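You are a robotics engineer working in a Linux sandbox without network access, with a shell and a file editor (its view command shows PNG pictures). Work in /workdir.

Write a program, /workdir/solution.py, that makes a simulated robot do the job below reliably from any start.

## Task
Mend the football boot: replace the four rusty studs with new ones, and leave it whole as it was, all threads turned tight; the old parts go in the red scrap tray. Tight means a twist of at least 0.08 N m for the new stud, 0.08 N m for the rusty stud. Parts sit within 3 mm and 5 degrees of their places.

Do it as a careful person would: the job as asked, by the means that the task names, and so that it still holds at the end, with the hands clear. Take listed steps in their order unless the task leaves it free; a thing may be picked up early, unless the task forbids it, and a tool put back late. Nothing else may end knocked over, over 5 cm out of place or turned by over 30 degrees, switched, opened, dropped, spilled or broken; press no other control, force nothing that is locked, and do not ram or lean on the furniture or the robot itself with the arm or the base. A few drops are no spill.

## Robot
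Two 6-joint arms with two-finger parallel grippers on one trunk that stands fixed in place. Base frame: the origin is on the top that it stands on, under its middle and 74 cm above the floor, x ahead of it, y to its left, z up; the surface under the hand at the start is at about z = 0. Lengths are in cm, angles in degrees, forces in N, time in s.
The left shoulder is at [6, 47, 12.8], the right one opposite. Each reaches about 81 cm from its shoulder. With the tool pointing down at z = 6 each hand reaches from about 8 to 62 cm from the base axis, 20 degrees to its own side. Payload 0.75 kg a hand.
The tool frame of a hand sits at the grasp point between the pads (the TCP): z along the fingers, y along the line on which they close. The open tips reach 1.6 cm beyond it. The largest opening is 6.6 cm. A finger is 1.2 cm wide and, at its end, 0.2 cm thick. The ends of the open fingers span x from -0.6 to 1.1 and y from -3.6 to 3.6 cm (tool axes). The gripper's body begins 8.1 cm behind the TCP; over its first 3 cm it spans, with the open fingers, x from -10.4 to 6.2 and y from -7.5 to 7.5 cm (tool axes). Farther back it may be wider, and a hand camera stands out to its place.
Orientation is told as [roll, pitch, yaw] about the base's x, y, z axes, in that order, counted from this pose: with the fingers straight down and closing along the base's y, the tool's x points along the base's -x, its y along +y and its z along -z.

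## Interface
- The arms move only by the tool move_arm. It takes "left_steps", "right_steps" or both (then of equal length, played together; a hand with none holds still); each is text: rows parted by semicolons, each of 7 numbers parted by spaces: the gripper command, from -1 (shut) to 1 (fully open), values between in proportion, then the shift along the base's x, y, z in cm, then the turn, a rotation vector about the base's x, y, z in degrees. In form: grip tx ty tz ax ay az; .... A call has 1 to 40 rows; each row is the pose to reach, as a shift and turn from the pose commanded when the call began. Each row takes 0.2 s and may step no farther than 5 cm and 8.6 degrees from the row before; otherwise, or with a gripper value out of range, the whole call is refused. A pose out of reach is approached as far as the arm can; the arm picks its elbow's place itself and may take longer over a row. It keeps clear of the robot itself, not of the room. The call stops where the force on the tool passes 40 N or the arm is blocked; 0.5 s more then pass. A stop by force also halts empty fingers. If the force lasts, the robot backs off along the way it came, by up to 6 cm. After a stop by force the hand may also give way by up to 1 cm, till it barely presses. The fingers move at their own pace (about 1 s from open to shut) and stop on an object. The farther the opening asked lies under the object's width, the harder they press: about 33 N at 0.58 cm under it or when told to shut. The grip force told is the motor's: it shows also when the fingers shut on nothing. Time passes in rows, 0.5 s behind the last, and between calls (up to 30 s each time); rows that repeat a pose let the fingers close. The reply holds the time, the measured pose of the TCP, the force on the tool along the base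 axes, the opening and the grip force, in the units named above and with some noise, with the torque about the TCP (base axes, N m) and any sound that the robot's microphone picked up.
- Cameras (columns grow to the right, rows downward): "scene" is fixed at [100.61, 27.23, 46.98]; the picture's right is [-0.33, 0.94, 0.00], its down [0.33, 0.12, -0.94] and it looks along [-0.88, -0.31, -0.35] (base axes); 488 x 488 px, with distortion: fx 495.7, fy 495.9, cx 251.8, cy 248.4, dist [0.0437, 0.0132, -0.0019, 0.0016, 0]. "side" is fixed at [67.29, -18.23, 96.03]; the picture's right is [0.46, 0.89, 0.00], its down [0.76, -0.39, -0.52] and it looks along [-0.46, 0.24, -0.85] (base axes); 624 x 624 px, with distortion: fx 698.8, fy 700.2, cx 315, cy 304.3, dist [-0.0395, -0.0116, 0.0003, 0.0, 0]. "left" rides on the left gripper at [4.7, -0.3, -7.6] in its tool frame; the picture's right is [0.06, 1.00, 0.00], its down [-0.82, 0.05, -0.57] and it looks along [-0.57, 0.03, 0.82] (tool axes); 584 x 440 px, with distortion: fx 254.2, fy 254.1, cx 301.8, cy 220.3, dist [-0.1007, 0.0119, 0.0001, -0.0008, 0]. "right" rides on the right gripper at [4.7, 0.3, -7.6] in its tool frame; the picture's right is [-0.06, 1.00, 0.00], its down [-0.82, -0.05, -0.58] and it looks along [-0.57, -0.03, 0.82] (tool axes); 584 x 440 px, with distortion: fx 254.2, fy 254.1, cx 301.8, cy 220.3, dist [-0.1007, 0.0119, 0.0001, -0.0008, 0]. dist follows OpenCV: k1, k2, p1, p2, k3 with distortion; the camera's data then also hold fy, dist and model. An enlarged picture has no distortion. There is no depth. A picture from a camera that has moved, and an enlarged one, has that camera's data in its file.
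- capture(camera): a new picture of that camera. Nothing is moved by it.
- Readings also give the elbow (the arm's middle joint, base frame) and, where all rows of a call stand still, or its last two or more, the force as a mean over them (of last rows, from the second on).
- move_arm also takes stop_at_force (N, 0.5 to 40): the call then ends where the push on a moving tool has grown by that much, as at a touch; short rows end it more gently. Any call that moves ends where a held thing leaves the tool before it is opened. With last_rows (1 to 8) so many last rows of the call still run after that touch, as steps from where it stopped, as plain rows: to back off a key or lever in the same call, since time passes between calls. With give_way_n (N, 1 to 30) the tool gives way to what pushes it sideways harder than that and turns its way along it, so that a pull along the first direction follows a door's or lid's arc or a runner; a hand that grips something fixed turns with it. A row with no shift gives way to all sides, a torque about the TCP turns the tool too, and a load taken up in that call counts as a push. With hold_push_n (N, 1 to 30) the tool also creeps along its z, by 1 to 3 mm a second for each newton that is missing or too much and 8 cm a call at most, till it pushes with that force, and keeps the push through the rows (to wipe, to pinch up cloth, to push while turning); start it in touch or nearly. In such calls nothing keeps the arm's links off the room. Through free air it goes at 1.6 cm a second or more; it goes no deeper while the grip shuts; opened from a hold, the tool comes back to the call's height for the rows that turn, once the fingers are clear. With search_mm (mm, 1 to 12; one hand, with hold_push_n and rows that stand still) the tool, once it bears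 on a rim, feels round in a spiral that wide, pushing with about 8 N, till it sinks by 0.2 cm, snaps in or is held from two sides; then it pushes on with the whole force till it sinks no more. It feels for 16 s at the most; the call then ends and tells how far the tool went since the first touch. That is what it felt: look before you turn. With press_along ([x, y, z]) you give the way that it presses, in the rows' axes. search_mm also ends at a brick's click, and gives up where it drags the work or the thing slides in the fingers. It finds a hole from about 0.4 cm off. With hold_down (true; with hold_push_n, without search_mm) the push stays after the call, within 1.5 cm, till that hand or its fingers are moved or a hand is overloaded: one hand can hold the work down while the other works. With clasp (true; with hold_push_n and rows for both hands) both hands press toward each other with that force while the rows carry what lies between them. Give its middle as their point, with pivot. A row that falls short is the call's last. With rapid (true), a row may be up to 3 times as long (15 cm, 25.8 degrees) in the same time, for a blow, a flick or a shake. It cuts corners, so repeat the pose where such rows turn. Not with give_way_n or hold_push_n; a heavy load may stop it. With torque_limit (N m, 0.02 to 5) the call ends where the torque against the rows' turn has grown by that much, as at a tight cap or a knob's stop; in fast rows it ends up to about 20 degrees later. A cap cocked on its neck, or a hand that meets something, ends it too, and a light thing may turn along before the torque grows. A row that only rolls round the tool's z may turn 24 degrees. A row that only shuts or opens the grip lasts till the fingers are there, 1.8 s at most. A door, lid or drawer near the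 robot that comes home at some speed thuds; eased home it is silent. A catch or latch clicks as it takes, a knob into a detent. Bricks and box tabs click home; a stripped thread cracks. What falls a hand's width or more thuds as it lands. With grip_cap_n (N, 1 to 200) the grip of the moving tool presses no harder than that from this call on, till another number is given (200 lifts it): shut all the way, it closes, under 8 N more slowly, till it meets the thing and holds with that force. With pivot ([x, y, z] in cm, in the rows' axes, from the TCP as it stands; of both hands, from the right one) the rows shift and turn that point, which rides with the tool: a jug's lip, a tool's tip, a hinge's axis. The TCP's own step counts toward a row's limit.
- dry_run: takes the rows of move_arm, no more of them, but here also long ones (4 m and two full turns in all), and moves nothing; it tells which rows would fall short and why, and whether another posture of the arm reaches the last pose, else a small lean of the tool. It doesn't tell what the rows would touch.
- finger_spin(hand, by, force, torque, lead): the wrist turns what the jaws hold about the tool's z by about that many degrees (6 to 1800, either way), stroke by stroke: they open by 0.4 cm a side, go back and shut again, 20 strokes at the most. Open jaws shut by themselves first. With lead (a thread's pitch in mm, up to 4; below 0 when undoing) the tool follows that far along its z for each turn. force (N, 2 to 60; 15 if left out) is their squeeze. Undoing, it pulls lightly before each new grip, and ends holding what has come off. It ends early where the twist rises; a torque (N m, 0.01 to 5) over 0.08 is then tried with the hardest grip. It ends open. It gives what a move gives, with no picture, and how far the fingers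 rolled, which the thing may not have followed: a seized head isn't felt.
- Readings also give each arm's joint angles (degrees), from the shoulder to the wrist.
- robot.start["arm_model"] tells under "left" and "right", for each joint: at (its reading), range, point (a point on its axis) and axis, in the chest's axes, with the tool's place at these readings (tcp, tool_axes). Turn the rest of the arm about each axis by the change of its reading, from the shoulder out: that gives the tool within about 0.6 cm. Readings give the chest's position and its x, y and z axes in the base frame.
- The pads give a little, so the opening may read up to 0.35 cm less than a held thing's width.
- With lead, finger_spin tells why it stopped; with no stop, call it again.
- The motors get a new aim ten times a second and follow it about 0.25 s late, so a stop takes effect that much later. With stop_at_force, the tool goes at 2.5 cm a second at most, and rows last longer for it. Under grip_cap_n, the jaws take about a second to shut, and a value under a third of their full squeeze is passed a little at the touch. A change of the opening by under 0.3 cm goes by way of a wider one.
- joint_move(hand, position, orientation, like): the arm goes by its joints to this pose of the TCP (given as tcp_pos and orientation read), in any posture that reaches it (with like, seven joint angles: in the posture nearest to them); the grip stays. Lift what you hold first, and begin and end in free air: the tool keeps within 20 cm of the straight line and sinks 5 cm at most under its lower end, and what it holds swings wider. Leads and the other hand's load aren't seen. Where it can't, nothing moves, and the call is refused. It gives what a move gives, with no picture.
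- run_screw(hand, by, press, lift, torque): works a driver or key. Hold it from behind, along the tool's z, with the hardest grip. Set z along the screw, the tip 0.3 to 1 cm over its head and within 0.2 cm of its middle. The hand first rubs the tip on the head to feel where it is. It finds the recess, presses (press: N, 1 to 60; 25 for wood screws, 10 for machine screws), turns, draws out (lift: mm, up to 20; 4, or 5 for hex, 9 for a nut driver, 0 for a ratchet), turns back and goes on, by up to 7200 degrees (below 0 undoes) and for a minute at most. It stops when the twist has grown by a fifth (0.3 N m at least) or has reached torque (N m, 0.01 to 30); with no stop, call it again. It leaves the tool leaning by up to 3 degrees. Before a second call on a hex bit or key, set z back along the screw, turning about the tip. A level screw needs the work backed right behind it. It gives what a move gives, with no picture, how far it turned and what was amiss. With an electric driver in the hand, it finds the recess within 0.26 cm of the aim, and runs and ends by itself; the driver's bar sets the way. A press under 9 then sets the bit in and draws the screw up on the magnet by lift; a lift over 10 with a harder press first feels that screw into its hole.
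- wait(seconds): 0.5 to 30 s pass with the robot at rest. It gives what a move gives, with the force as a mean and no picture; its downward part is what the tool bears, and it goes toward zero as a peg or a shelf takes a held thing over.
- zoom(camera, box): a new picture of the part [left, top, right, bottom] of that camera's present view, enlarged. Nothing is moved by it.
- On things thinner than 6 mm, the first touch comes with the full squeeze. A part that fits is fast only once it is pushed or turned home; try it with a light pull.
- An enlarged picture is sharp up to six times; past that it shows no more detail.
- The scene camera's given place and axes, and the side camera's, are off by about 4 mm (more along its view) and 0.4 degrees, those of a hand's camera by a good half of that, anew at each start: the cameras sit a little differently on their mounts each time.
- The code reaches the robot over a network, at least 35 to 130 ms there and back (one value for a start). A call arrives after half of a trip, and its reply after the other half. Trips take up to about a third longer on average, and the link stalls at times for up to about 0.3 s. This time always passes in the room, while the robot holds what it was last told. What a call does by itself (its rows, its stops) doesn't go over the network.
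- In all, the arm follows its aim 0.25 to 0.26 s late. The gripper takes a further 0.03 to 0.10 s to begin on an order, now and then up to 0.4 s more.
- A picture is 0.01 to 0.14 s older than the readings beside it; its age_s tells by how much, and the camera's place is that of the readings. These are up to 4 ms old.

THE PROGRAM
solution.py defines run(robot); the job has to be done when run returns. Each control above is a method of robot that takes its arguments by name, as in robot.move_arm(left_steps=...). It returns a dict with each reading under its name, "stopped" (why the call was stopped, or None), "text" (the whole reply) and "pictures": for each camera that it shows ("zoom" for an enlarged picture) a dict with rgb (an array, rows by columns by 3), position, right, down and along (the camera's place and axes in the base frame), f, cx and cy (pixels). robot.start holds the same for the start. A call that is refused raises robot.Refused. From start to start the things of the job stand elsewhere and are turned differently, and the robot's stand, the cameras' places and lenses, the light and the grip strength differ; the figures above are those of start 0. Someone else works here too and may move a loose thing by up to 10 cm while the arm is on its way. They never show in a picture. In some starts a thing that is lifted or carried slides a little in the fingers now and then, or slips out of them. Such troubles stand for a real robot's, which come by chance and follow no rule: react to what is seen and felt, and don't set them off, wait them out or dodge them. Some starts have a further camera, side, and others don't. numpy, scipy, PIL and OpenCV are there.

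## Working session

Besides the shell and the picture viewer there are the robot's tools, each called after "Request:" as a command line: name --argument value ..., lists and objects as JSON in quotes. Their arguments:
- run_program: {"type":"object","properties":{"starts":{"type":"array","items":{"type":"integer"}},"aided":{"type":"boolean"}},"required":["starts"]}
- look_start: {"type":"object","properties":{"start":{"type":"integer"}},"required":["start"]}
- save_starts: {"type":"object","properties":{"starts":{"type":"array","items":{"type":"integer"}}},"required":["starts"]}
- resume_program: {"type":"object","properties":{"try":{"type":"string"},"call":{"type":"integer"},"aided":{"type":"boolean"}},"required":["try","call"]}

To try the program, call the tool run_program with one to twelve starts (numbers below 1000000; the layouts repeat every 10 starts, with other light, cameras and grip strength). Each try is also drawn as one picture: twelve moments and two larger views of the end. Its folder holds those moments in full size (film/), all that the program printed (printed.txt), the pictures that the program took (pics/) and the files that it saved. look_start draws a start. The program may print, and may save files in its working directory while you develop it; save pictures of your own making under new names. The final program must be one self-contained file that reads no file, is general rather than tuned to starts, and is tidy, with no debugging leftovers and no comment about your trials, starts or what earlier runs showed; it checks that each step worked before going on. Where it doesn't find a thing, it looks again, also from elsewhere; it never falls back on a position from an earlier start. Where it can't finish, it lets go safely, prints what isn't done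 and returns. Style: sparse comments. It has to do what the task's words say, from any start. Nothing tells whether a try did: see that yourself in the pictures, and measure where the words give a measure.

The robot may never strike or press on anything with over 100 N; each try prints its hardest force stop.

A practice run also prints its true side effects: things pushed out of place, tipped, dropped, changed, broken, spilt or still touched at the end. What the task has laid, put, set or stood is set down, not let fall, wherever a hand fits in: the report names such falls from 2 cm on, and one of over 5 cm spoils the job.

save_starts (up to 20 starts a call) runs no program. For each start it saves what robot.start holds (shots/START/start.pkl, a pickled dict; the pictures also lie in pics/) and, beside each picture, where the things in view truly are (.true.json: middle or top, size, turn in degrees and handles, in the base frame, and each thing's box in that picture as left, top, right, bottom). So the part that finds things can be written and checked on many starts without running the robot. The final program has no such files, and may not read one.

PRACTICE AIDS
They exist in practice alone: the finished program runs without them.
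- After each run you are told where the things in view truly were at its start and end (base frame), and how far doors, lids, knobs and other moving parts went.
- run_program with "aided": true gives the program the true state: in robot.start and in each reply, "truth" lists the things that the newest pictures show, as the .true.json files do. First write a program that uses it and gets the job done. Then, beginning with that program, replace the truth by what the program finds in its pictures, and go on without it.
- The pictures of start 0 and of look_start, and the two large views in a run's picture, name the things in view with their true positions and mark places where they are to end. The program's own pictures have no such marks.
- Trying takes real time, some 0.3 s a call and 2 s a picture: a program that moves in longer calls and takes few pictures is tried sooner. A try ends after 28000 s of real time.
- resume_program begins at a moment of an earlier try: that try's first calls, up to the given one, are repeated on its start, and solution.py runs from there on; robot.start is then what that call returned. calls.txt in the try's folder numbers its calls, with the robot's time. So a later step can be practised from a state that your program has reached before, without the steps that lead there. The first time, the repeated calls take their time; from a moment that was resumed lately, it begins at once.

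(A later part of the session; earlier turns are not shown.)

```bash
cd /workdir && cat src/c_boot.py src/d_stud.py
```

```text
# The boot in its own frame, heel towards +y.
SOLE_Z, SEAT_Z = 14.03, 14.5
INLAY = np.array([(-1.79, 0.31), (1.99, 0.31), (1.09, 4.62), (1.69, 8.3), (-1.58, 8.3), (-0.89, 4.61)])
SEATS = np.array([(-2.25, 10.5), (2.35, 10.5), (-3.2, -1.9), (3.5, -1.9), (-3.0, -7.5), (2.9, -7.5)])
SOLE = np.array([(-0.4, -12.8), (1.6, -12.1), (3.2, -10.4), (4.6, -7.5), (5.2, -3.5), (4.1, 8), (3.7, 10.8), (2.4, 13),
                 (0, 14), (-2.5, 13), (-3.8, 10.5), (-4.1, 2), (-5, -4.5), (-4.8, -7.5), (-3.9, -10.2), (-2.4, -12)])
# Stud outlines as (radius, height over the middle of the collar).
NEW_SHAPE = np.array([(0, -0.9), (0.23, -0.9), (0.23, -0.4), (0.86, -0.4), (0.86, 0.4), (0.8, 0.4), (0.55, 1.18),
                      (0.43, 1.3), (0, 1.3)])
RUSTY_SHAPE = np.array([(0, -0.9), (0.23, -0.9), (0.23, -0.4), (0.86, -0.4), (0.86, 0.4), (0.8, 0.4), (0.7, 0.78),
                        (0.58, 0.88), (0, 0.88)])
RING = 0.46


def circle(n):
    a = np.linspace(0, 2 * np.pi, n, endpoint=False)
    return np.c_[np.cos(a), np.sin(a), np.zeros(n)]


def sample(image, uv):
    flat = np.clip(uv, -9, 9999).reshape(-1, 2).astype(np.float32)
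    grid = np.resize(flat, (-(-len(flat) // 1024), 1024, 2))
    values = cv2.remap(image, grid, None, cv2.INTER_LINEAR)
    return values.reshape((-1,) + image.shape[2:])[:len(flat)].reshape(uv.shape[:-1] + image.shape[2:])


def unhidden(view):
    """1 for the pixels that the fingers, or a stud between them, do not cover."""
    p, R = view.arm.pose(view.q)
    points = finger_points(view.gap)
    parts = [points[(points[:, 1] * side > 0) & (points[:, 2] < near) & (points[:, 2] > far)]
             for side in (-1, 1) for near, far in ((2, -3.5), (-3, -9))]
    if view.gap < 2.2:
        parts.append(block((-1.1, 1.1), (-1, 1), (0, 2)))
    mask = np.zeros((view.height, view.width), np.uint8)
    for part in parts:
        cv2.fillConvexPoly(mask, cv2.convexHull(view.project(p + part @ R.T).clip(-2e4, 2e4).astype(np.int32)), 1)
    return (cv2.distanceTransform(1 - mask, cv2.DIST_L2, 3) > 0.025 * view.f[0]).astype(np.float32)


def top_view(view, image, z, corner, size, step):
    """The picture as it lies on a level plane; rows run along x, columns along y."""
    x, y = np.meshgrid(*[corner[i] + step * np.arange(int(size[i] / step)) for i in (0, 1)], indexing='ij')
    points = np.stack([x, y, np.full_like(x, z)], -1)
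    rays = unit(points - view.p)
    seen = (rays @ view.R[:, 2] > 0.5) & (rays[..., 2] < -0.35)
    return sample(image, view.project(points)) * seen.reshape(seen.shape + (1,) * (image.ndim - 2))


def place_points(pose, points):
    """Points of the boot in the base frame; a pose is x, y, z and a turn about the middle of the sole."""
    middle = SOLE_Z * UP
    return (points - middle) @ turn(pose[3:]).T + middle + pose[:3]


def spot_boot(view, yaws):
    """Rough pose of the boot from its blue inlay and pale sole, or None."""
    rgb = cv2.GaussianBlur(view.rgb.astype(np.float32), (0, 0), 1)
    r, g, b = np.moveaxis(rgb, -1, 0)
    blue = (b > 1.35 * r) & (b > 1.2 * g) & (b > 50)
    pale = (rgb.min(-1) > 0.72 * rgb.max(-1)) & (g > 0.55 * np.percentile(g, 99))
    maps = np.dstack([blue, pale, ~blue & ~pale]).astype(np.float32) * unhidden(view)[..., None]
    step, corner, half = 0.3, np.array([-10.0, -45.0]), 57
    top = top_view(view, maps, SOLE_Z, corner, (90, 90), step)
    best = 0, None
    for yaw in yaws:
        sole, inlay = [cv2.fillPoly(np.zeros((2 * half + 1,) * 2, np.float32), [np.int32(
            16 * ((outline @ about(2, yaw)[:2, :2].T)[:, ::-1] / step + half))], 1, shift=4) for outline in (SOLE, INLAY)]
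        rim = cv2.dilate(sole, np.ones((9, 9))) - sole
        pattern = np.dstack([8 * inlay - 2 * sole, 0.4 * sole - 3 * inlay - 0.6 * rim, 0.3 * rim - 0.4 * sole - 3 * inlay])
        _, score, _, (column, row) = cv2.minMaxLoc(cv2.matchTemplate(top, pattern.astype(np.float32), cv2.TM_CCORR))
        blue_area = (top[row:, column:][:2 * half + 1, :2 * half + 1, 0] * inlay).sum() * step ** 2
        if score > best[0] and blue_area > 4:
            best = score, np.r_[corner + step * (np.array([row, column]) + half), 0, 0, 0, yaw]
    return best[1]


def edge_points(outline, count):
    """So many points on each side of an outline on the sole, and the side's direction at each."""
    corners = np.c_[outline, np.full(len(outline), SOLE_Z)]
    sides = np.roll(corners, -1, 0) - corners
    return (corners + np.linspace(0.12, 0.88, count)[:, None, None] * sides).reshape(-1, 3), np.tile(sides, (count, 1))


def outline_marks(view, pose, states):
    """Edge points of the inlay, the rusty studs and the empty sockets: place, outward direction, colour channel."""
    points, tangents = ([part] for part in edge_points(INLAY, 7))
    kinds = [0] * len(points[0])
    ring = circle(12)
    for seat, state in zip(SEATS, states):
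        if state == 'empty':
            points.append(np.r_[seat, SEAT_Z] + RING * ring)
            tangents.append(np.cross(UP, ring))
            kinds += [2] * 12
    points, tangents = np.vstack(points), np.vstack(tangents)
    along = unit(view.project(place_points(pose, points + 0.01 * tangents)) - view.project(place_points(pose, points)))
    normals = along[:, ::-1] * [-1, 1]
    hull = np.vstack([radius * circle(48) + (height + 0.4) * UP for radius, height in RUSTY_SHAPE[[3, 4, 6, 7]]])
    for seat, state in zip(SEATS, states):
        if state == 'rusty':
            solid = np.r_[seat, SEAT_Z] + hull
            outermost = (view.project(place_points(pose, solid)) @ ring[:, :2].T).argmax(0)
            points, normals = np.vstack([points, solid[outermost]]), np.vstack([normals, ring[:, :2]])
            kinds += [1] * 12
    return points, normals, np.array(kinds)


def find_edges(view, channels, free, pose, states, reach):
    """Where those edges lie in the picture, within `reach` pixels of where they are expected."""
    points, normals, kinds = outline_marks(view, pose, states)
    world = place_points(pose, points)
    offsets = np.arange(-reach - 2.5, reach + 2.6, 0.5)
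    uv = view.project(world)[:, None] + offsets[:, None] * normals[:, None]
    profile = sample(channels, uv)[np.arange(len(kinds)), :, kinds]
    drop = ndimage.correlate1d(profile, np.array([1, 2, 3, 2, 0, -2, -3, -2, -1]) / 8)[:, 4:-4]
    k = drop.argmax(1).clip(1, drop.shape[1] - 2)
    a, b, c = [drop[np.arange(len(k)), k + i] for i in (-1, 0, 1)]
    shift = offsets[k + 4] + 0.25 * (c - a) / np.maximum(2 * b - a - c, 1e-6)
    found = view.project(world) + shift[:, None] * normals
    visible = (sample(free, found) > 0.99) & view.inside(found, 5) & (unit(world - view.p) @ view.R[:, 2] > 0.55)
    good = visible & (b >= np.maximum(a, c)) & (b > np.array([0.1, 0.035, 0.1])[kinds])
    return points[good], normals[good], found[good], kinds[good], good.sum() / max(visible.sum(), 1)


def edge_errors(view, pose):
    points, normals, found, kinds, _ = view.edges
    miss = ((view.project(place_points(pose, points)) - found) * normals).sum(1) - 0.4 * (kinds < 2)
    return miss / np.array([0.3, 0.6, 0.3])[kinds]


def fit_view(view, guess, states):
    """Fits the boot to one picture and keeps the edges found in the view; False if it does not match."""
    rgb = view.rgb.astype(np.float32)
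    uv = view.project(place_points(guess, np.c_[block((-2.5, 2.5), (-11, 12), (0, 0), 1)[:, :2], np.full(144, SOLE_Z)]))
    colours = sample(rgb * unhidden(view)[..., None], uv)
    colours = colours[colours.min(1) >= 0.7 * colours.min(1).max()]
    view.white = np.maximum(np.median(colours, 0), 1)
    r, g, b = np.moveaxis(rgb / view.white, -1, 0)
    channels = np.dstack([b - r, r - np.maximum(g, b), -b]).astype(np.float32)
    free, pose = unhidden(view), guess
    for reach in (10, 6, 3, 2):
        view.edges = find_edges(view, channels, free, pose, states, reach)
        pose = least_squares(lambda x: np.r_[edge_errors(view, x) / reach, (x - guess) / [1, 1, 0.5, 2, 2, 3]],
                             pose, loss='cauchy', max_nfev=12).x
    view.boot = pose
    close = np.abs(edge_errors(view, pose)) < 3
    return close.sum() >= 22 and close.mean() * view.edges[4] > 0.65


def spot_socket(view, near):
    """The middle of the brass socket near a point, or None."""
    step, reach, n = 0.025, 2.4, 36
    blue = top_view(view, view.rgb[..., 2].astype(np.float32), near[2], near[:2] - reach, (2 * reach,) * 2, step)
    dark = np.clip(1.7 - 2 * blue / max(np.percentile(blue, 80), 1), 0, 1)
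    radius = np.hypot(*np.mgrid[-n:n + 1, -n:n + 1]) * step
    disc, rim = radius < RING, (radius > RING) & (radius < 1.7 * RING)
    pattern = disc / disc.sum() - rim / rim.sum()
    score = cv2.matchTemplate(dark.astype(np.float32), pattern.astype(np.float32), cv2.TM_CCORR)
    _, best, _, (column, row) = cv2.minMaxLoc(score)
    LOG.append(('socket', best))  # DEV
    return near + np.r_[(np.array([row, column]) + n) * step - reach, 0] if best > 0.56 else None


def seat_states(views, pose):
    """'rusty', 'new' or 'empty' for each seat; None if no picture shows it."""
    votes = np.zeros((len(SEATS), 3))
    for view in views:
        rgb, free = view.rgb.astype(np.float32) / view.white, unhidden(view)
        for vote, seat in zip(votes, place_points(pose, np.c_[SEATS, np.full(len(SEATS), SEAT_Z)])):
            top = seat + 0.7 * UP + 0.38 * circle(12)
            if shows(view, np.vstack([top, seat + 0.8 * circle(12)]), free).all() and unit(view.p - seat)[2] > 0.5:
                r, g, _ = np.median(sample(rgb, view.project(top)), 0)
                vote[2 if spot_socket(view, seat) is not None else 0 if r > 1.35 * g else 1] += 1
    return [('rusty', 'new', 'empty')[vote.argmax()] if vote.any() else None for vote in votes]


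def calibrate(arm, views):
    """Finds the arm's joint offsets and camera mount from pictures of the boot; returns its pose and the misfit."""
    spread = np.r_[4, 1.5, 1.5, 4, 4, 4, 0.4, 0.4, 0.3, 0.25, 0.25, 0.25, 0.3, 0.3, 0.3]

    def boot(x):
        return np.r_[x[15:17], 0, 0, 0, x[17]]

    def errors(x):
        for view in views:
            view.place(x[:15])
        drift = (arm.pose(postures, x[:15])[0] - arm.chain.pose(postures)[0]).mean(0)
        return np.concatenate([edge_errors(view, boot(x)) / 3 for view in views] + [x[:15] / spread, drift[:2] / 0.4])

    postures = np.array([view.q for view in views])
    x = np.r_[arm.errors, np.median([view.boot[[0, 1, 5]] for view in views], 0)]
    for loss in ('linear', 'soft_l1'):
        x = least_squares(errors, x, loss=loss, f_scale=2, x_scale='jac', max_nfev=25).x
    errors(x)
    arm.correct(x[:15])
    return boot(x), np.array([np.median(np.abs(edge_errors(view, boot(x)))) for view in views])


def shows(view, points, free=None):
    """Which points a picture shows past the fingers."""
    free = unhidden(view) if free is None else free
    return (sample(free, view.project(points)) > 0.99) & (unit(points - view.p) @ view.R[:, 2] > 0.57)


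def would_show(arm, postures, points):
    free = unhidden(View(arm.lens, arm, arm.q))
    return np.array([shows(View(arm.lens, arm, q), points, free) for q in postures]).reshape(-1, len(points))


def surface(shape, step=0.11):
    """Points, normals and areas that cover a stud."""
    points, normals, areas = [], [], []
    for a, b in zip(shape, shape[1:]):
        length = np.linalg.norm(b - a)
        rings = max(1, round(length / step))
        for t in (np.arange(rings) + 0.5) / rings:
            radius, height = a + t * (b - a)
            ring = circle(max(6, int(5 * radius / step)))
            points.append(radius * ring + height * UP)
            normals.append(((b - a)[1] * ring - (b - a)[0] * UP) / length)
            areas.append(np.full(len(ring), 2 * np.pi * radius * length / rings / len(ring)))
    return np.vstack(points), np.vstack(normals), np.concatenate(areas)


SURFACES = {'new': surface(NEW_SHAPE), 'rusty': surface(RUSTY_SHAPE)}
BOARD, TRAY = np.array([6, 8.5]), np.array([5.5, 7.5])
RESTING_TILTS = {'new': (0, 33, 90, 111, 180), 'rusty': (0, 90, 180)}


def axis_of(tilt, heading):
    return about(2, heading) @ about(1, tilt) @ UP


class Stud:
    """A loose stud: the middle of its collar and its axis from pin to tip."""

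    def __init__(self, kind, centre, axis=UP, match=0.0):
        self.kind, self.centre, self.axis, self.match = kind, np.array(centre, float), np.array(axis, float), match
        self.promise, self.seen_by, self.hidden_from = 2.0, None, set()

    @property
    def tilt(self):
        return round(np.degrees(np.arccos(np.clip(self.axis[2], -1, 1))))


def likeness(view, kind, blur=1.0):
    """From 0 to 1, how much each pixel looks like bare steel, rust, the board's wood or the red tray."""
    r, g, b = np.moveaxis(cv2.GaussianBlur(view.rgb.astype(np.float32), (0, 0), blur) / view.arm.white + 0.01, -1, 0)
    if kind == 'rusty':
        tests = (r / g - 1.34) / 0.15, (g / b - 1.1) / 0.12, (r - g) / 0.03
    elif kind == 'board':
        tests = (r / g - 0.95) / 0.15, (1.6 - r / g) / 0.1, (g / b - 1.15) / 0.1, (g - 0.1) / 0.05
    elif kind == 'tray':
        tests = (r / g - 1.3) / 0.3, (r - g) / 0.05
    else:
        green = g > 1.09 * np.maximum(r, b)
        mat = [np.median(c[green]) if green.mean() > 0.05 else v for c, v in ((r / g, 0.7), (g, 0.5))]
        grey = np.minimum(r, b) / np.maximum(np.maximum(r, g), b / 1.1)
        tests = (grey - mat[0] - 0.04) / (0.91 - mat[0]), (g / mat[1] - 0.58) / 0.17
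    return np.prod(np.clip(tests, 0, 1), 0).astype(np.float32)


def appearance(view, kind, centre, axis):
    """Where the stud's visible facets lie in a picture, how large they are, and how well they show."""
    points, normals, areas = SURFACES[kind]
    side = unit(np.cross(axis, [0.31, 0.47, 0.83]) + 1e-9)
    R = np.column_stack([side, np.cross(axis, side), axis])
    eye = (view.p - centre) @ R
    sight = points - eye
    distance = np.linalg.norm(sight, axis=1)
    facing = -(sight * normals).sum(1) / distance
    through = points + sight * ((-0.4 - points[:, 2]) / sight[:, 2])[:, None]
    behind_collar = (points[:, 2] < -0.41) & (eye[2] > -0.4) & (np.hypot(*through[:, :2].T) < 0.88)
    keep = (facing > 0) & ~behind_collar
    visible = 1.0 * (points[keep, 2] > -0.41)
    if kind == 'new':
        # Polished steel looks grey only where it mirrors the room; elsewhere it mirrors the mat.
        mirrored = (sight / distance[:, None] + 2 * facing[:, None] * normals)[keep] @ R[2]
        visible = 1 / (1 + np.exp(-mirrored / 0.13))
    size = (areas * facing / distance ** 2)[keep] * (eye @ eye)
    world = centre + points[keep] @ R.T
    return world, size * np.linalg.norm(view.p - view.focus) ** 2 / (eye @ eye), visible


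def stud_score(views, kind, centre, axis):
    """How much of the pictures a stud in this pose explains, and the most that it could."""
    score = most = 0
    for view in views:
        world, size, visible = appearance(view, kind, centre, axis)
        seen, free = sample(view.evidence, view.project(world)).T
        score += (size * free * visible * (2 * seen - visible)).sum()
        most += (size * free * visible ** 2).sum()
    return score / len(views), most / len(views)


def gather_evidence(views, kind, near):
    for view in views:
        view.focus = near
        blur = 0.04 * view.f[0] / np.linalg.norm(near - view.p)
        view.evidence = np.dstack([cv2.GaussianBlur(likeness(view, kind), (0, 0), blur), unhidden(view)])


def best_pose(views, kind, pose, start, scale):
    """Maximises the score over the parameters of `pose`, which gives centre, axis and a penalty."""
    def cost(x):
        centre, axis, penalty = pose(x)
        return penalty - stud_score(views, kind, centre, axis)[0]

    simplex = np.vstack([start, start + np.diag(scale)])
    result = minimize(cost, start, method='Nelder-Mead', options=dict(initial_simplex=simplex, xatol=0.01, fatol=1e-3))
    centre, axis, _ = pose(result.x)
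    score, most = stud_score(views, kind, centre, axis)
    return -result.fun, Stud(kind, centre, axis, score / max(most, 0.5))


def fit_stud(views, kind, near):
    """The pose of the stud lying near a point, from enlarged pictures taken from different sides."""
    gather_evidence(views, kind, near)
    step, half = 0.1, 2.2
    blobs = np.array([np.mean([cv2.GaussianBlur(top_view(
        view, np.prod(view.evidence, -1), z, near[:2] - half, (2 * half,) * 2, step), (0, 0), 4) ** 0.5 for view in views], 0)
        for z in near[2] + np.arange(-0.5, 2.6, 0.25)])
    level, row, column = np.unravel_index(blobs.argmax(), blobs.shape)
    blob = near + [row * step - half, column * step - half, level * 0.25 - 0.5]
    guesses = []
    for tilt, heading in [(t, h) for t in RESTING_TILTS[kind] for h in range(0, 360 if t % 180 else 1, 20)]:
        axis = axis_of(tilt, heading)
        parts = [appearance(view, kind, blob, axis) for view in views]
        centre = 2 * blob - np.mean([(size * visible) @ world / (size * visible).sum() for world, size, visible in parts], 0)
        guesses.append((stud_score(views, kind, centre, axis)[0], tilt, heading, centre))
    fits = []
    for tilt in RESTING_TILTS[kind]:
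        ranked = sorted((g for g in guesses if g[1] == tilt), key=lambda g: -g[0])
        opposite = [g for g in ranked if abs(wrap(g[2] - ranked[0][2])) > 100][:1]
        for _, _, heading, centre in ranked[:1] + opposite:
            fits.append(best_pose(views, kind, lambda x: (x[:3], axis_of(tilt, 100 * x[3]), 0),
                                  np.r_[centre, heading / 100], [0.15, 0.15, 0.3, 0.1]))
    fits.sort(key=lambda fit: -fit[0])
    LOG.append(('fit', [(round(float(s), 2), round(f.tilt)) for s, f in fits[:4]]))  # DEV
    return fits[0][1]


def stands_out(views, stud):
    """Whether the fit is to a thing of a stud's size rather than to a wide patch of its colour."""
    beside = [stud_score(views, stud.kind, stud.centre + 1.8 * way, stud.axis)[0] for way in circle(8)]
    return np.sort(beside)[4] < 0


def refit_stud(view, stud):
    """The stud's pose as one more picture shows it."""
    gather_evidence([view], stud.kind, stud.centre)
    return best_pose([view], stud.kind, lambda x: (stud.centre + np.r_[x, 0], stud.axis, 0.3 * x @ x),
                     np.zeros(2), [0.15] * 2)[1]


def spot_studs(view, kind):
    """Points on the table where a picture shows a spot of a stud's colour and size."""
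    evidence = likeness(view, kind, 0.7) * unhidden(view)
    spots = (evidence > 0.45).astype(np.uint8)
    if kind == 'rusty':
        spots = cv2.morphologyEx(cv2.morphologyEx(spots, cv2.MORPH_CLOSE, np.ones((7, 7))), cv2.MORPH_OPEN, np.ones((4, 4)))
    _, _, stats, middles = cv2.connectedComponentsWithStats(spots)
    points = view.on_level(middles[1:], 1.3)
    scale = view.f[0] / ((points - view.p) @ view.R[:, 2])
    area, size = stats[1:, 4] / scale ** 2, stats[1:, 2:4].max(1) / scale
    return points[(area > (1 if kind == 'rusty' else 0.2)) & (size < 3.8) & (size ** 2 < 7 * area)]


def fit_rectangle(views, kind, z, half, near=None):
    """Middle and yaw of the board or the tray, and the share of it that is seen."""
    maps = [np.dstack([likeness(view, kind) - 0.5, np.ones_like(view.rgb[..., 0])]).astype(np.float32)
            * unhidden(view)[..., None] for view in views]
    wide = [(0.6, 72, np.arange(-90, 90, 6)), (0.15, 13.5, np.arange(-6, 6.1, 1.5))]
    found, searches = (np.array([32, 0, 0]), wide) if near is None else (near, [(0.3, 15, np.arange(-12, 13, 4))])
    for step, reach, yaws in searches:
        votes, seen = np.moveaxis(sum(top_view(view, image, z, found[:2] - reach, (2 * reach,) * 2, step)
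                                      for view, image in zip(views, maps)), -1, 0)
        votes = (votes / np.maximum(seen, 1)).astype(np.float32)
        n = int(12 / step)
        cells = np.stack(np.meshgrid(*[np.arange(-n, n + 1) * step] * 2, indexing='ij'), -1)
        fits = []
        for yaw in found[2] + yaws:
            outside = (np.abs(cells @ about(2, yaw)[:2, :2]) - half).max(-1)
            pattern = np.clip(-outside / step, -1, 1) * (outside < 1.5)
            inside = cv2.matchTemplate(np.maximum(votes, 0), (outside < 0).astype(np.float32), cv2.TM_CCORR)
            score = cv2.matchTemplate(votes, pattern.astype(np.float32), cv2.TM_CCORR) + 0.5 * inside
            _, best, _, (column, row) = cv2.minMaxLoc(score)
            fits.append((best, 2 * inside[row, column] * step ** 2, (row + n) * step, (column + n) * step, yaw))
        _, area, x, y, yaw = max(fits)
        found = np.array([found[0] - reach + x, found[1] - reach + y, yaw])
    return found, area / (4 * half.prod())


def disc(radius):
    return cv2.getStructuringElement(cv2.MORPH_ELLIPSE, (2 * radius + 1,) * 2)


def disc_mean(image, radius):
    return cv2.filter2D(image.astype(np.float32), -1, disc(radius) / disc(radius).sum())


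def peaks(score, least, apart):
    """The cells where a map is highest, so many cells apart."""
    cells, found = np.dstack(np.indices(score.shape)), []
    while score.max() > least:
        found.append(np.array(np.unravel_index(score.argmax(), score.shape)))
        LOG.append(('peak', round(float(score.max()), 2)))  # DEV
        score = score * (np.linalg.norm(cells - found[-1], axis=-1) > apart)
    return found


def spot_scrap(view, tray):
    """Where a picture from above shows rusty studs in the tray; they are yellower than its floor."""
    step, reach = 0.1, 10
    maps = np.dstack([view.rgb / view.arm.white + 0.02, unhidden(view)]).astype(np.float32)
    top = cv2.GaussianBlur(top_view(view, maps, 1.5, tray[:2] - reach, (2 * reach,) * 2, step), (0, 0), 1)
    r, g, b, free = np.moveaxis(top + 1e-4, -1, 0)
    cells = np.dstack(np.indices(r.shape)) * step - reach
    floor = (np.abs(cells @ about(2, tray[2])[:2, :2]) < TRAY - 0.5).all(-1) & (free > 0.99)
    yellow = np.log(g / b) + 0.3 * np.log(g / r)
    score = disc_mean((yellow - np.median(yellow[floor])) * floor, 7)
    return [tray[:2] - reach + cell * step for cell in peaks(score, 0.22, 14)]


def plain_sole(view, states):
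    """1 for the pixels in which only the even white or blue of the sole is to be expected."""
    def pixels(points):
        return np.int32(view.project(place_points(view.boot, points)).clip(-2e4, 2e4))

    mask = np.zeros((view.height, view.width), np.uint8)
    cv2.fillPoly(mask, [pixels(np.c_[0.98 * SOLE, np.full(len(SOLE), SOLE_Z)])], 1)
    cv2.polylines(mask, [pixels(np.c_[INLAY, np.full(len(INLAY), SOLE_Z)])], True, 0)
    for seat, state in (pair for pair in zip(SEATS, states) if pair[1] != 'covered'):
        rings = [(1.1, -0.45), (1, 0)] + [(0.86, 0.8), (0.55, 1.7)] * (state != 'empty')
        solid = np.vstack([np.r_[seat, SEAT_Z + height] + radius * circle(12) for radius, height in rings])
        cv2.fillConvexPoly(mask, cv2.convexHull(pixels(solid)), 0)
    return cv2.erode(mask, disc(3)) * unhidden(view)


def spot_fallen(views, states):
    """Studs that lie loose on the sole, told by their edges or their rust."""
    step, reach, z = 0.1, 16, SOLE_Z + 0.9
    corner, total = views[0].boot[:2] - reach, 0
    states = ['covered' if state == 'empty' and seen in ('new', 'rusty') else state
              for state, seen in zip(states, seat_states(views, views[0].boot))]
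    for view in views:
        shade = np.log(cv2.GaussianBlur(view.rgb.astype(np.float32), (0, 0), 0.8) / view.white + 0.15)
        edges = np.clip(cv2.morphologyEx(shade, cv2.MORPH_GRADIENT, disc(1)).max(-1) / 0.1 - 1, 0, 1)
        plain, rust = plain_sole(view, states), likeness(view, 'rusty')
        odd = cv2.morphologyEx(np.maximum(edges, rust) * plain, cv2.MORPH_CLOSE, disc(3))
        maps = (np.dstack([odd, rust, np.ones_like(odd)]) * plain[..., None]).astype(np.float32)
        total = total + top_view(view, maps, z, corner, (2 * reach,) * 2, step)
    odd, rust, seen = np.moveaxis(disc_mean(total, 9), -1, 0)
    SCORE[:] = [odd / (seen + 0.6), corner]  # DEV
    return [Stud('rusty' if (rust / odd.clip(1e-6))[tuple(cell)] > 0.4 else 'new', np.r_[corner + cell * step, z])
            for cell in peaks(odd / (seen + 0.6), 0.28, 18)]
```

```bash
cd /workdir && cat src/e_bench.py
```

```text
OPENING, STROKE = 3.2, 330
STEADY_ELBOW = 40  # a straighter arm cannot hold its height
COLLAR_GAP = 1.54, 1.74
HALF_WIDTH = 57.5
TABLE = np.array([(7, -HALF_WIDTH), (64, HALF_WIDTH)])


def refit_boot(views, guess):
    """The boot's pose as the arm meets it here, from pictures taken close together."""
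    spread = np.array([1, 1, 0.15, 0.7, 0.7, 3])
    level = np.r_[guess[:2], 0, 0, 0, guess[5]]

    def errors(x):
        return np.concatenate([np.arcsinh(edge_errors(view, x) / 2) for view in views] + [(x - level) / spread])

    return least_squares(errors, guess, max_nfev=20).x


def holding(arm, point, depth, R):
    """The posture that has this point between the pads, `depth` short of the tips."""
    return arm.solve(point - R[..., 2] * (TIP - depth), R)


def covering(postures, seen, count):
    """So many of the postures, chosen to show all places often between them."""
    worth, chosen = np.ones(seen.shape[1]), []
    for _ in range(count):
        best = np.argmax(np.dot(seen, worth))
        chosen.append(postures[best])
        worth[seen[best]] *= 0.3
        seen[best] = False
    return chosen


def by_roll(arm, postures):
    return sorted(postures, key=lambda q: -q[5] * np.sign(arm.q[5]))


class Bench:
    """What is known of the things on the table, and the ways of looking at them."""

    def __init__(self, robot):
        self.arms = [Arm(robot, 'left'), Arm(robot, 'right')]
        self.boot = self.board = self.tray = None
        self.states = [None] * len(SEATS)
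        self.studs, self.last_missed = [], np.zeros(3)
        self.random = np.random.default_rng(0)

    def seat(self, index):
        return place_points(self.boot, np.r_[SEATS[index], SEAT_Z])

    def inlay(self):
        return place_points(self.boot, edge_points(INLAY, 7)[0])

    def boot_boxes(self):
        parts = ((-4.6, 5.1, 5, 7, SOLE_Z), (6.3, 4, 6, 7, SOLE_Z), (0, 2.7, 14.3, 7, SOLE_Z), (-10, 4, 2, 7, SOLE_Z),
                 (8, 2.5, 2.5, 0, 8), (0, 7, 12.5, 0, 1))
        return [box(place_points(self.boot, np.array([0, y, SOLE_Z])), self.boot[5], *size) for y, *size in parts]

    def boxes(self, leave_out=None):
        """Everything that a hand must keep clear of, but for one stud or seat."""
        boxes = [box((0, 0), 0, 5, 5, 0, 70)] + [box(arm.chain.shoulder, 0, 9, 9, 0, 8) for arm in self.arms]
        boxes += [box((30, side * (HALF_WIDTH + 20)), 0, 60, 20, 0, 99) for side in (-1, 1)]
        if self.boot is None:
            return boxes + [box((35, 0), 0, 25, 30, 0, 17)]
        boxes += self.boot_boxes() + [box(self.seat(i), 0, 0.9, 0.9, 13, SEAT_Z if state == 'empty' else 16.5)
                                      for i, state in enumerate(self.states) if i != leave_out]
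        if self.board is not None:
            boxes += [box(self.board, self.board[2], *BOARD, 0, 0.9), box(self.board, self.board[2], *BOARD - 1.5, 0, 1.7)]
        if self.tray is not None:
            for way in np.vstack([np.eye(2), -np.eye(2)]):
                middle = self.tray[:2] + about(2, self.tray[2])[:2, :2] @ (way * (TRAY - 0.4))
                boxes.append(box(middle, self.tray[2], *np.where(way, 0.6, TRAY), 0, 2.4))
        return boxes + [box(stud.centre, 0, 0.85, 0.85, 0, stud.centre[2] + 1)
                        for stud in self.studs if stud is not leave_out]

    def in_sight(self, eye, points):
        """Which points on the table are seen past the boot."""
        part = np.clip((np.array([6, 9, 12, 15, 16.5]) - 1) / (eye[..., 2, None] - 1), 0, 1)
        line = points[..., None, :] + part[..., None] * (eye - points)[..., None, :]
        return box_distance(line, self.boot_boxes()).min(-1) > 1.3

    def in_tray(self, points):
        return self.tray is not None and box_distance(points, [box(self.tray, self.tray[2], *TRAY, -1, 5)]) < 0

    def use(self, arm):
        """Gets the other arm out of the way."""
        for other in self.arms:
            if other is not arm:
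                self.park(other)

    def park(self, arm):
        if np.abs(arm.q[:5] - PARK).max() > 5:
            arm.travel(np.r_[PARK, arm.q[5]], self.boxes())

    def picture(self, arm, q, point=None, radius=None):
        arm.travel(q, self.boxes())
        arm.rest()
        return arm.look(point, radius)

    def boot_in(self, view):
        """Whether the boot is found in a picture, where it was or else anywhere."""
        if self.boot is not None and fit_view(view, self.boot, self.states):
            return True
        yaws = range(-180, 180, 6) if self.boot is None else self.boot[5] + np.arange(-42, 43, 6)
        guess = spot_boot(view, yaws)
        return guess is not None and fit_view(view, guess, self.states)

    def aimed(self, arm, middle, distances, spread):
        """Postures, drawn by chance, in which the fingers point at the level of the sole near a place."""
        lean = turn(np.c_[self.random.normal(0, 24, (600, 2)), np.zeros(600)])
        R = lean @ tool_frame(self.random.uniform(-180, 180, 600))
        aims = np.c_[self.random.normal(middle[:2], spread, (600, 2)), np.full(600, SOLE_Z)]
        postures = arm.solve(aims - R[..., 2] * self.random.uniform(*distances, (600, 1)), R)
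        postures = postures[arm.slack(postures) > 4]
        return postures[arm.clearance(postures, self.boxes()) > 4]

    def find_boot(self, arm):
        """Looks for the boot until a picture shows it from toe to heel."""
        guess = np.array([34, 0, 0, 0, 0, 0]) if self.boot is None else self.boot
        outline = edge_points(SOLE, 2)[0]
        for attempt in range(14):
            postures = self.aimed(arm, guess, (13, 22), 6)[:60]
            middle = guess + np.r_[self.random.normal(0, 0.5 * attempt, 2), np.zeros(4)]
            shares = would_show(arm, postures, place_points(middle, outline * [1.5, 1.15, 1])).mean(1)
            view = self.picture(arm, postures[shares.argmax()])
            found = self.boot_in(view)  # DEV
            note('  find boot', arm.hand, '%.2f' % shares.max(), found and (view.boot, shows(view, place_points(view.boot, outline)).mean()))  # DEV
            if self.boot_in(view):
                guess = np.r_[view.boot[:2], 0, 0, 0, view.boot[5]]
                if shows(view, place_points(view.boot, outline)).mean() > (0.9 if self.boot is None else 0.6):
                    self.boot = guess
                    return
        raise Trouble('the boot is not to be seen')

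    def calibrate(self, arm):
        """Looks at the boot from many sides to learn the arm's errors and what is in the seats."""
        self.use(arm)
        arm.grip(OPENING)
        known = self.boot if any(other.white is not None for other in self.arms) else None
        self.boot = known
        TAG[0] = 'find'  # DEV
        self.find_boot(arm)
        TAG[0] = 'cal'  # DEV
        postures = self.aimed(arm, place_points(self.boot, np.array([0, 2, SOLE_Z])), (6, 16), 2)[:40]
        postures = postures[would_show(arm, postures, self.inlay()).mean(1) > 0.6][:11]
        views = [self.picture(arm, q) for q in by_roll(arm, postures)]
        for _ in range(2):
            views = [view for view in views if self.boot_in(view)]
            if len(views) < 7:
                raise Trouble('the boot is seen too seldom')
            boot, misfit = calibrate(arm, views)
            if misfit.max() > 3:
                arm.correct(np.zeros(15))
                raise Trouble('the pictures of the boot do not agree')
            self.boot, self.states = boot, [a or b for a, b in zip(self.states, seat_states(views, boot))]
        note('calibrated', arm.hand, len(views), arm.errors, self.boot, misfit.max(), self.states)  # DEV
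        if known is not None and np.linalg.norm(known[:2] - boot[:2]) < 2.5:
            arm.correct(arm.errors + np.r_[np.zeros(6), known[:2] - boot[:2], np.zeros(7)])
            self.boot = np.r_[known[:2], boot[2:]]
        arm.white = np.median([view.white for view in views], 0).astype(np.float32)

    def over_seat(self, arm, index, rise=0.0):
        """The posture for turning a stud, leaning as little as the reach allows, and that lean."""
        point = self.seat(index) + (0.4 + rise) * UP
        out = unit((point - arm.chain.shoulder) * [1, 1, 0])
        leans = np.arange(0, 40, 0.5)
        R = turn(np.outer(leans, np.cross(out, UP))) @ tool_frame(bearing(out))
        postures = holding(arm, point, 0.1, R)
        good = (arm.slack(postures) > 0) & (postures[:, 2] > STEADY_ELBOW)
        k = np.argmax(np.r_[good[:-1], True])
        return postures[k], leans[k]

    def seat_lookouts(self, arm, index):
        """Postures just above a seat that show the inlay, with the wrist turned two ways if that can be."""
        postures = np.array([np.r_[self.over_seat(arm, index, rise)[0][:5], roll]
                             for rise in (3.5, 6.5, 10) for roll in range(-165, 166, 15)])
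        shares = would_show(arm, postures, self.inlay()).mean(1)
        worth = shares - 0.05 * (arm.pose(postures)[0][:, 2] - SEAT_Z)
        first = np.argmax(worth - (shares < 0.7))
        others = (np.abs(wrap(postures[:, 5] - postures[first, 5])) > 100) & (shares >= 0.7)
        return by_roll(arm, postures[[first] + [np.argmax(worth + 9 * others)] * int(others.any())])

    def locate_seat(self, arm, index):
        """Finds where a seat is for this arm; returns what is in it."""
        self.use(arm)
        TAG[0] = 'seat'  # DEV
        for _ in range(4):
            before = self.seat(index)
            views = [self.picture(arm, q) for q in self.seat_lookouts(arm, index)]
            views = [view for view in views if self.boot_in(view)]
            if not views:
                self.find_boot(arm)
                continue
            if np.hypot(*(views[0].boot - views[-1].boot)[:2]) > 0.8:
                views = views[-1:]
            self.boot = refit_boot(views, views[-1].boot)
            note('  seat', index, arm.hand, len(views), self.boot, seat_states(views, self.boot)[index], [(t['centre'], t['yaw']) for t in true('football boot')])  # DEV
            if np.linalg.norm(self.seat(index) - before) < 1.5:
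                return seat_states(views, self.boot)[index]
        raise Trouble('the boot cannot be placed exactly')

    def lookouts(self, arm):
        """Postures from which, together, this arm's side of the table is seen twice."""
        side = np.sign(arm.chain.shoulder[1])
        x, y, heading, pitch = self.random.uniform((10, -8, -180, -10), (52, 42, 180, 20), (500, 4)).T
        postures = arm.solve(np.c_[x, y * side, np.full(500, 25)], tool_frame(heading, pitch))
        postures = postures[arm.slack(postures) > 3]
        postures = postures[arm.clearance(postures, self.boxes()) > 4][:150]
        x, y = grid(np.arange(10, 60, 3), side * np.arange(-10, 50, 3))
        cells = np.c_[x, y, np.ones(len(x))]
        eyes = [arm.camera(q)[0] for q in postures]
        seen = would_show(arm, postures, cells)
        seen &= [(unit(eye - cells)[:, 2] > 0.7) & self.in_sight(eye, cells) for eye in eyes]
        return by_roll(arm, covering(postures, seen, 7))

    def sole_views(self, arm):
        """Pictures that show the whole sole from above."""
        self.use(arm)
        arm.grip(OPENING)
        postures = self.aimed(arm, self.boot, (6, 14), 5)[:100]
        cells = place_points(self.boot, np.vstack([edge_points(outline, 2)[0] for outline in (SOLE, INLAY)]))
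        seen = would_show(arm, postures, cells) & [unit(arm.camera(q)[0] - cells)[:, 2] > 0.72 for q in postures]
        views = [self.picture(arm, q) for q in by_roll(arm, covering(postures, seen, 6))]
        views = [view for view in views if self.boot_in(view)]
        if len(views) < 3:
            self.find_boot(arm)
            raise Trouble('the sole is seen too seldom')
        return views

    def survey(self, arm):
        """Looks over this arm's side of the table for the board, the tray and loose studs."""
        self.use(arm)
        arm.grip(OPENING)
        TAG[0] = 'survey'  # DEV
        self.take_stock([self.picture(arm, q) for q in self.lookouts(arm)])

    def take_stock(self, views):
        board, share = fit_rectangle(views, 'board', 0.9, BOARD)
        self.board = board if share > 0.7 else self.board
        tray, share = fit_rectangle(views, 'tray', 2, TRAY)
        self.tray = tray if share > 0.8 else self.tray
        free = [unhidden(view) for view in views]

        def watchers(point):
            return np.array([shows(view, point[None], mask)[0] and self.in_sight(view.p, point)
                             and unit(view.p - point)[2] > 0.62 for view, mask in zip(views, free)])

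        studs = []
        for kind in ('new', 'rusty'):
            spots = [(k, p) for k, view in enumerate(views) for p in spot_studs(view, kind)
                     if (p[:2] > TABLE[0]).all() and (p[:2] < TABLE[1]).all() and watchers(p)[k]
                     and not (kind == 'rusty' and self.in_tray(p))]
            while spots:
                groups = [[s for s in spots if np.linalg.norm(s[1] - p) < 1.4] for _, p in spots]
                group = max(groups, key=len)
                spots = [s for s in spots if not any(s is member for member in group)]
                point, votes = np.mean([p for _, p in group], 0), len({k for k, _ in group})
                share = votes / max(watchers(point).sum(), 1.5)
                if share >= 0.45 and all(np.linalg.norm(point[:2] - s.centre[:2]) > 1.7 for s in studs):
                    studs.append(Stud(kind, np.r_[point[:2], 0.9]))
                    studs[-1].promise = share + 0.1 * votes

        def apart(stud, others, distance):
            return all(np.linalg.norm((stud.centre - other.centre)[:2]) > distance for other in others)

        kept = [s for s in self.studs if (s.seen_by and not apart(s, studs, 1))
                or (watchers(s.centre).sum() < 2 and apart(s, studs, 2))]
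        self.studs = kept + [stud for stud in studs if apart(stud, kept, 1)]
        note('  stock', self.board, self.tray, [(s.kind, s.centre[:2], round(s.promise, 2)) for s in self.studs])  # DEV

    def viewpoints(self, arm, point):
        """Three postures that look at a point from close by and from different sides."""
        heading, lean, way, distance = grid(np.arange(0, 360, 30) + self.random.uniform(0, 30), (0, 18, 36),
                                            range(0, 360, 60), (6, 10, 16))
        R = turn(np.c_[np.cos(np.radians(way)), np.sin(np.radians(way)), 0 * way] * lean[:, None]) @ tool_frame(heading)
        postures = arm.solve(point - R[..., 2] * distance[:, None], R)
        eyes = point + R @ arm.mount[0] - R[..., 2] * distance[:, None]
        good = np.flatnonzero((arm.slack(postures) > 2) & ((lean > 0) | (way == 0)) & self.in_sight(eyes, point))
        good = good[arm.clearance(postures[good], self.boxes()) > 2]
        sights = unit(eyes[good] - point)
        worth, chosen = -0.02 * distance[good] - 0.004 * lean[good] - 2 * np.abs(sights[:, 2] - 0.9), []
        for _ in range(min(12, len(good))):
            best = np.argmax(worth)
            q, alike = postures[good[best]], np.maximum(0.65 - np.linalg.norm(sights - sights[best], axis=1), 0)
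            if arm.way(np.r_[PARK, q[5]], q, self.boxes()) is None:
                worth = worth - 2 * (np.abs(postures[good, :3] - q[:3]).max(1) < 6)
                continue
            chosen.append(q)
            worth = worth - 2 * alike
            if len(chosen) == 3:
                break
        return by_roll(arm, chosen)

    def inspect(self, arm, stud):
        """Finds out exactly how a stud lies, or that it is not there."""
        postures = self.viewpoints(arm, stud.centre)
        if len(postures) < 3:
            stud.hidden_from.add(arm)
            raise OutOfReach('a stud cannot be seen from close by')
        self.use(arm)
        arm.grip(OPENING)
        TAG[0] = 'stud'  # DEV
        views = [self.picture(arm, q, stud.centre, 3.2) for q in postures]
        fit = fit_stud(views, stud.kind, np.r_[stud.centre[:2], 0.9])
        note('  inspect', arm.hand, stud.kind, fit.centre, 'tilt %.0f %.0f match %.2f' % (fit.tilt, bearing(fit.axis), fit.match), LOG[-1][1], nearest(stud.kind, fit.centre))  # DEV
        if fit.match < (0.53 if stud.kind == 'new' else 0.35) or not stands_out(views, fit) or not 0 < fit.centre[2] < 3.3:
            self.studs.remove(stud)
            self.last_missed = stud.centre if stud.promise > 1 else self.last_missed
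        else:
            stud.centre, stud.axis, stud.seen_by = np.maximum(fit.centre, [-99, -99, 0.55]), fit.axis, arm
```

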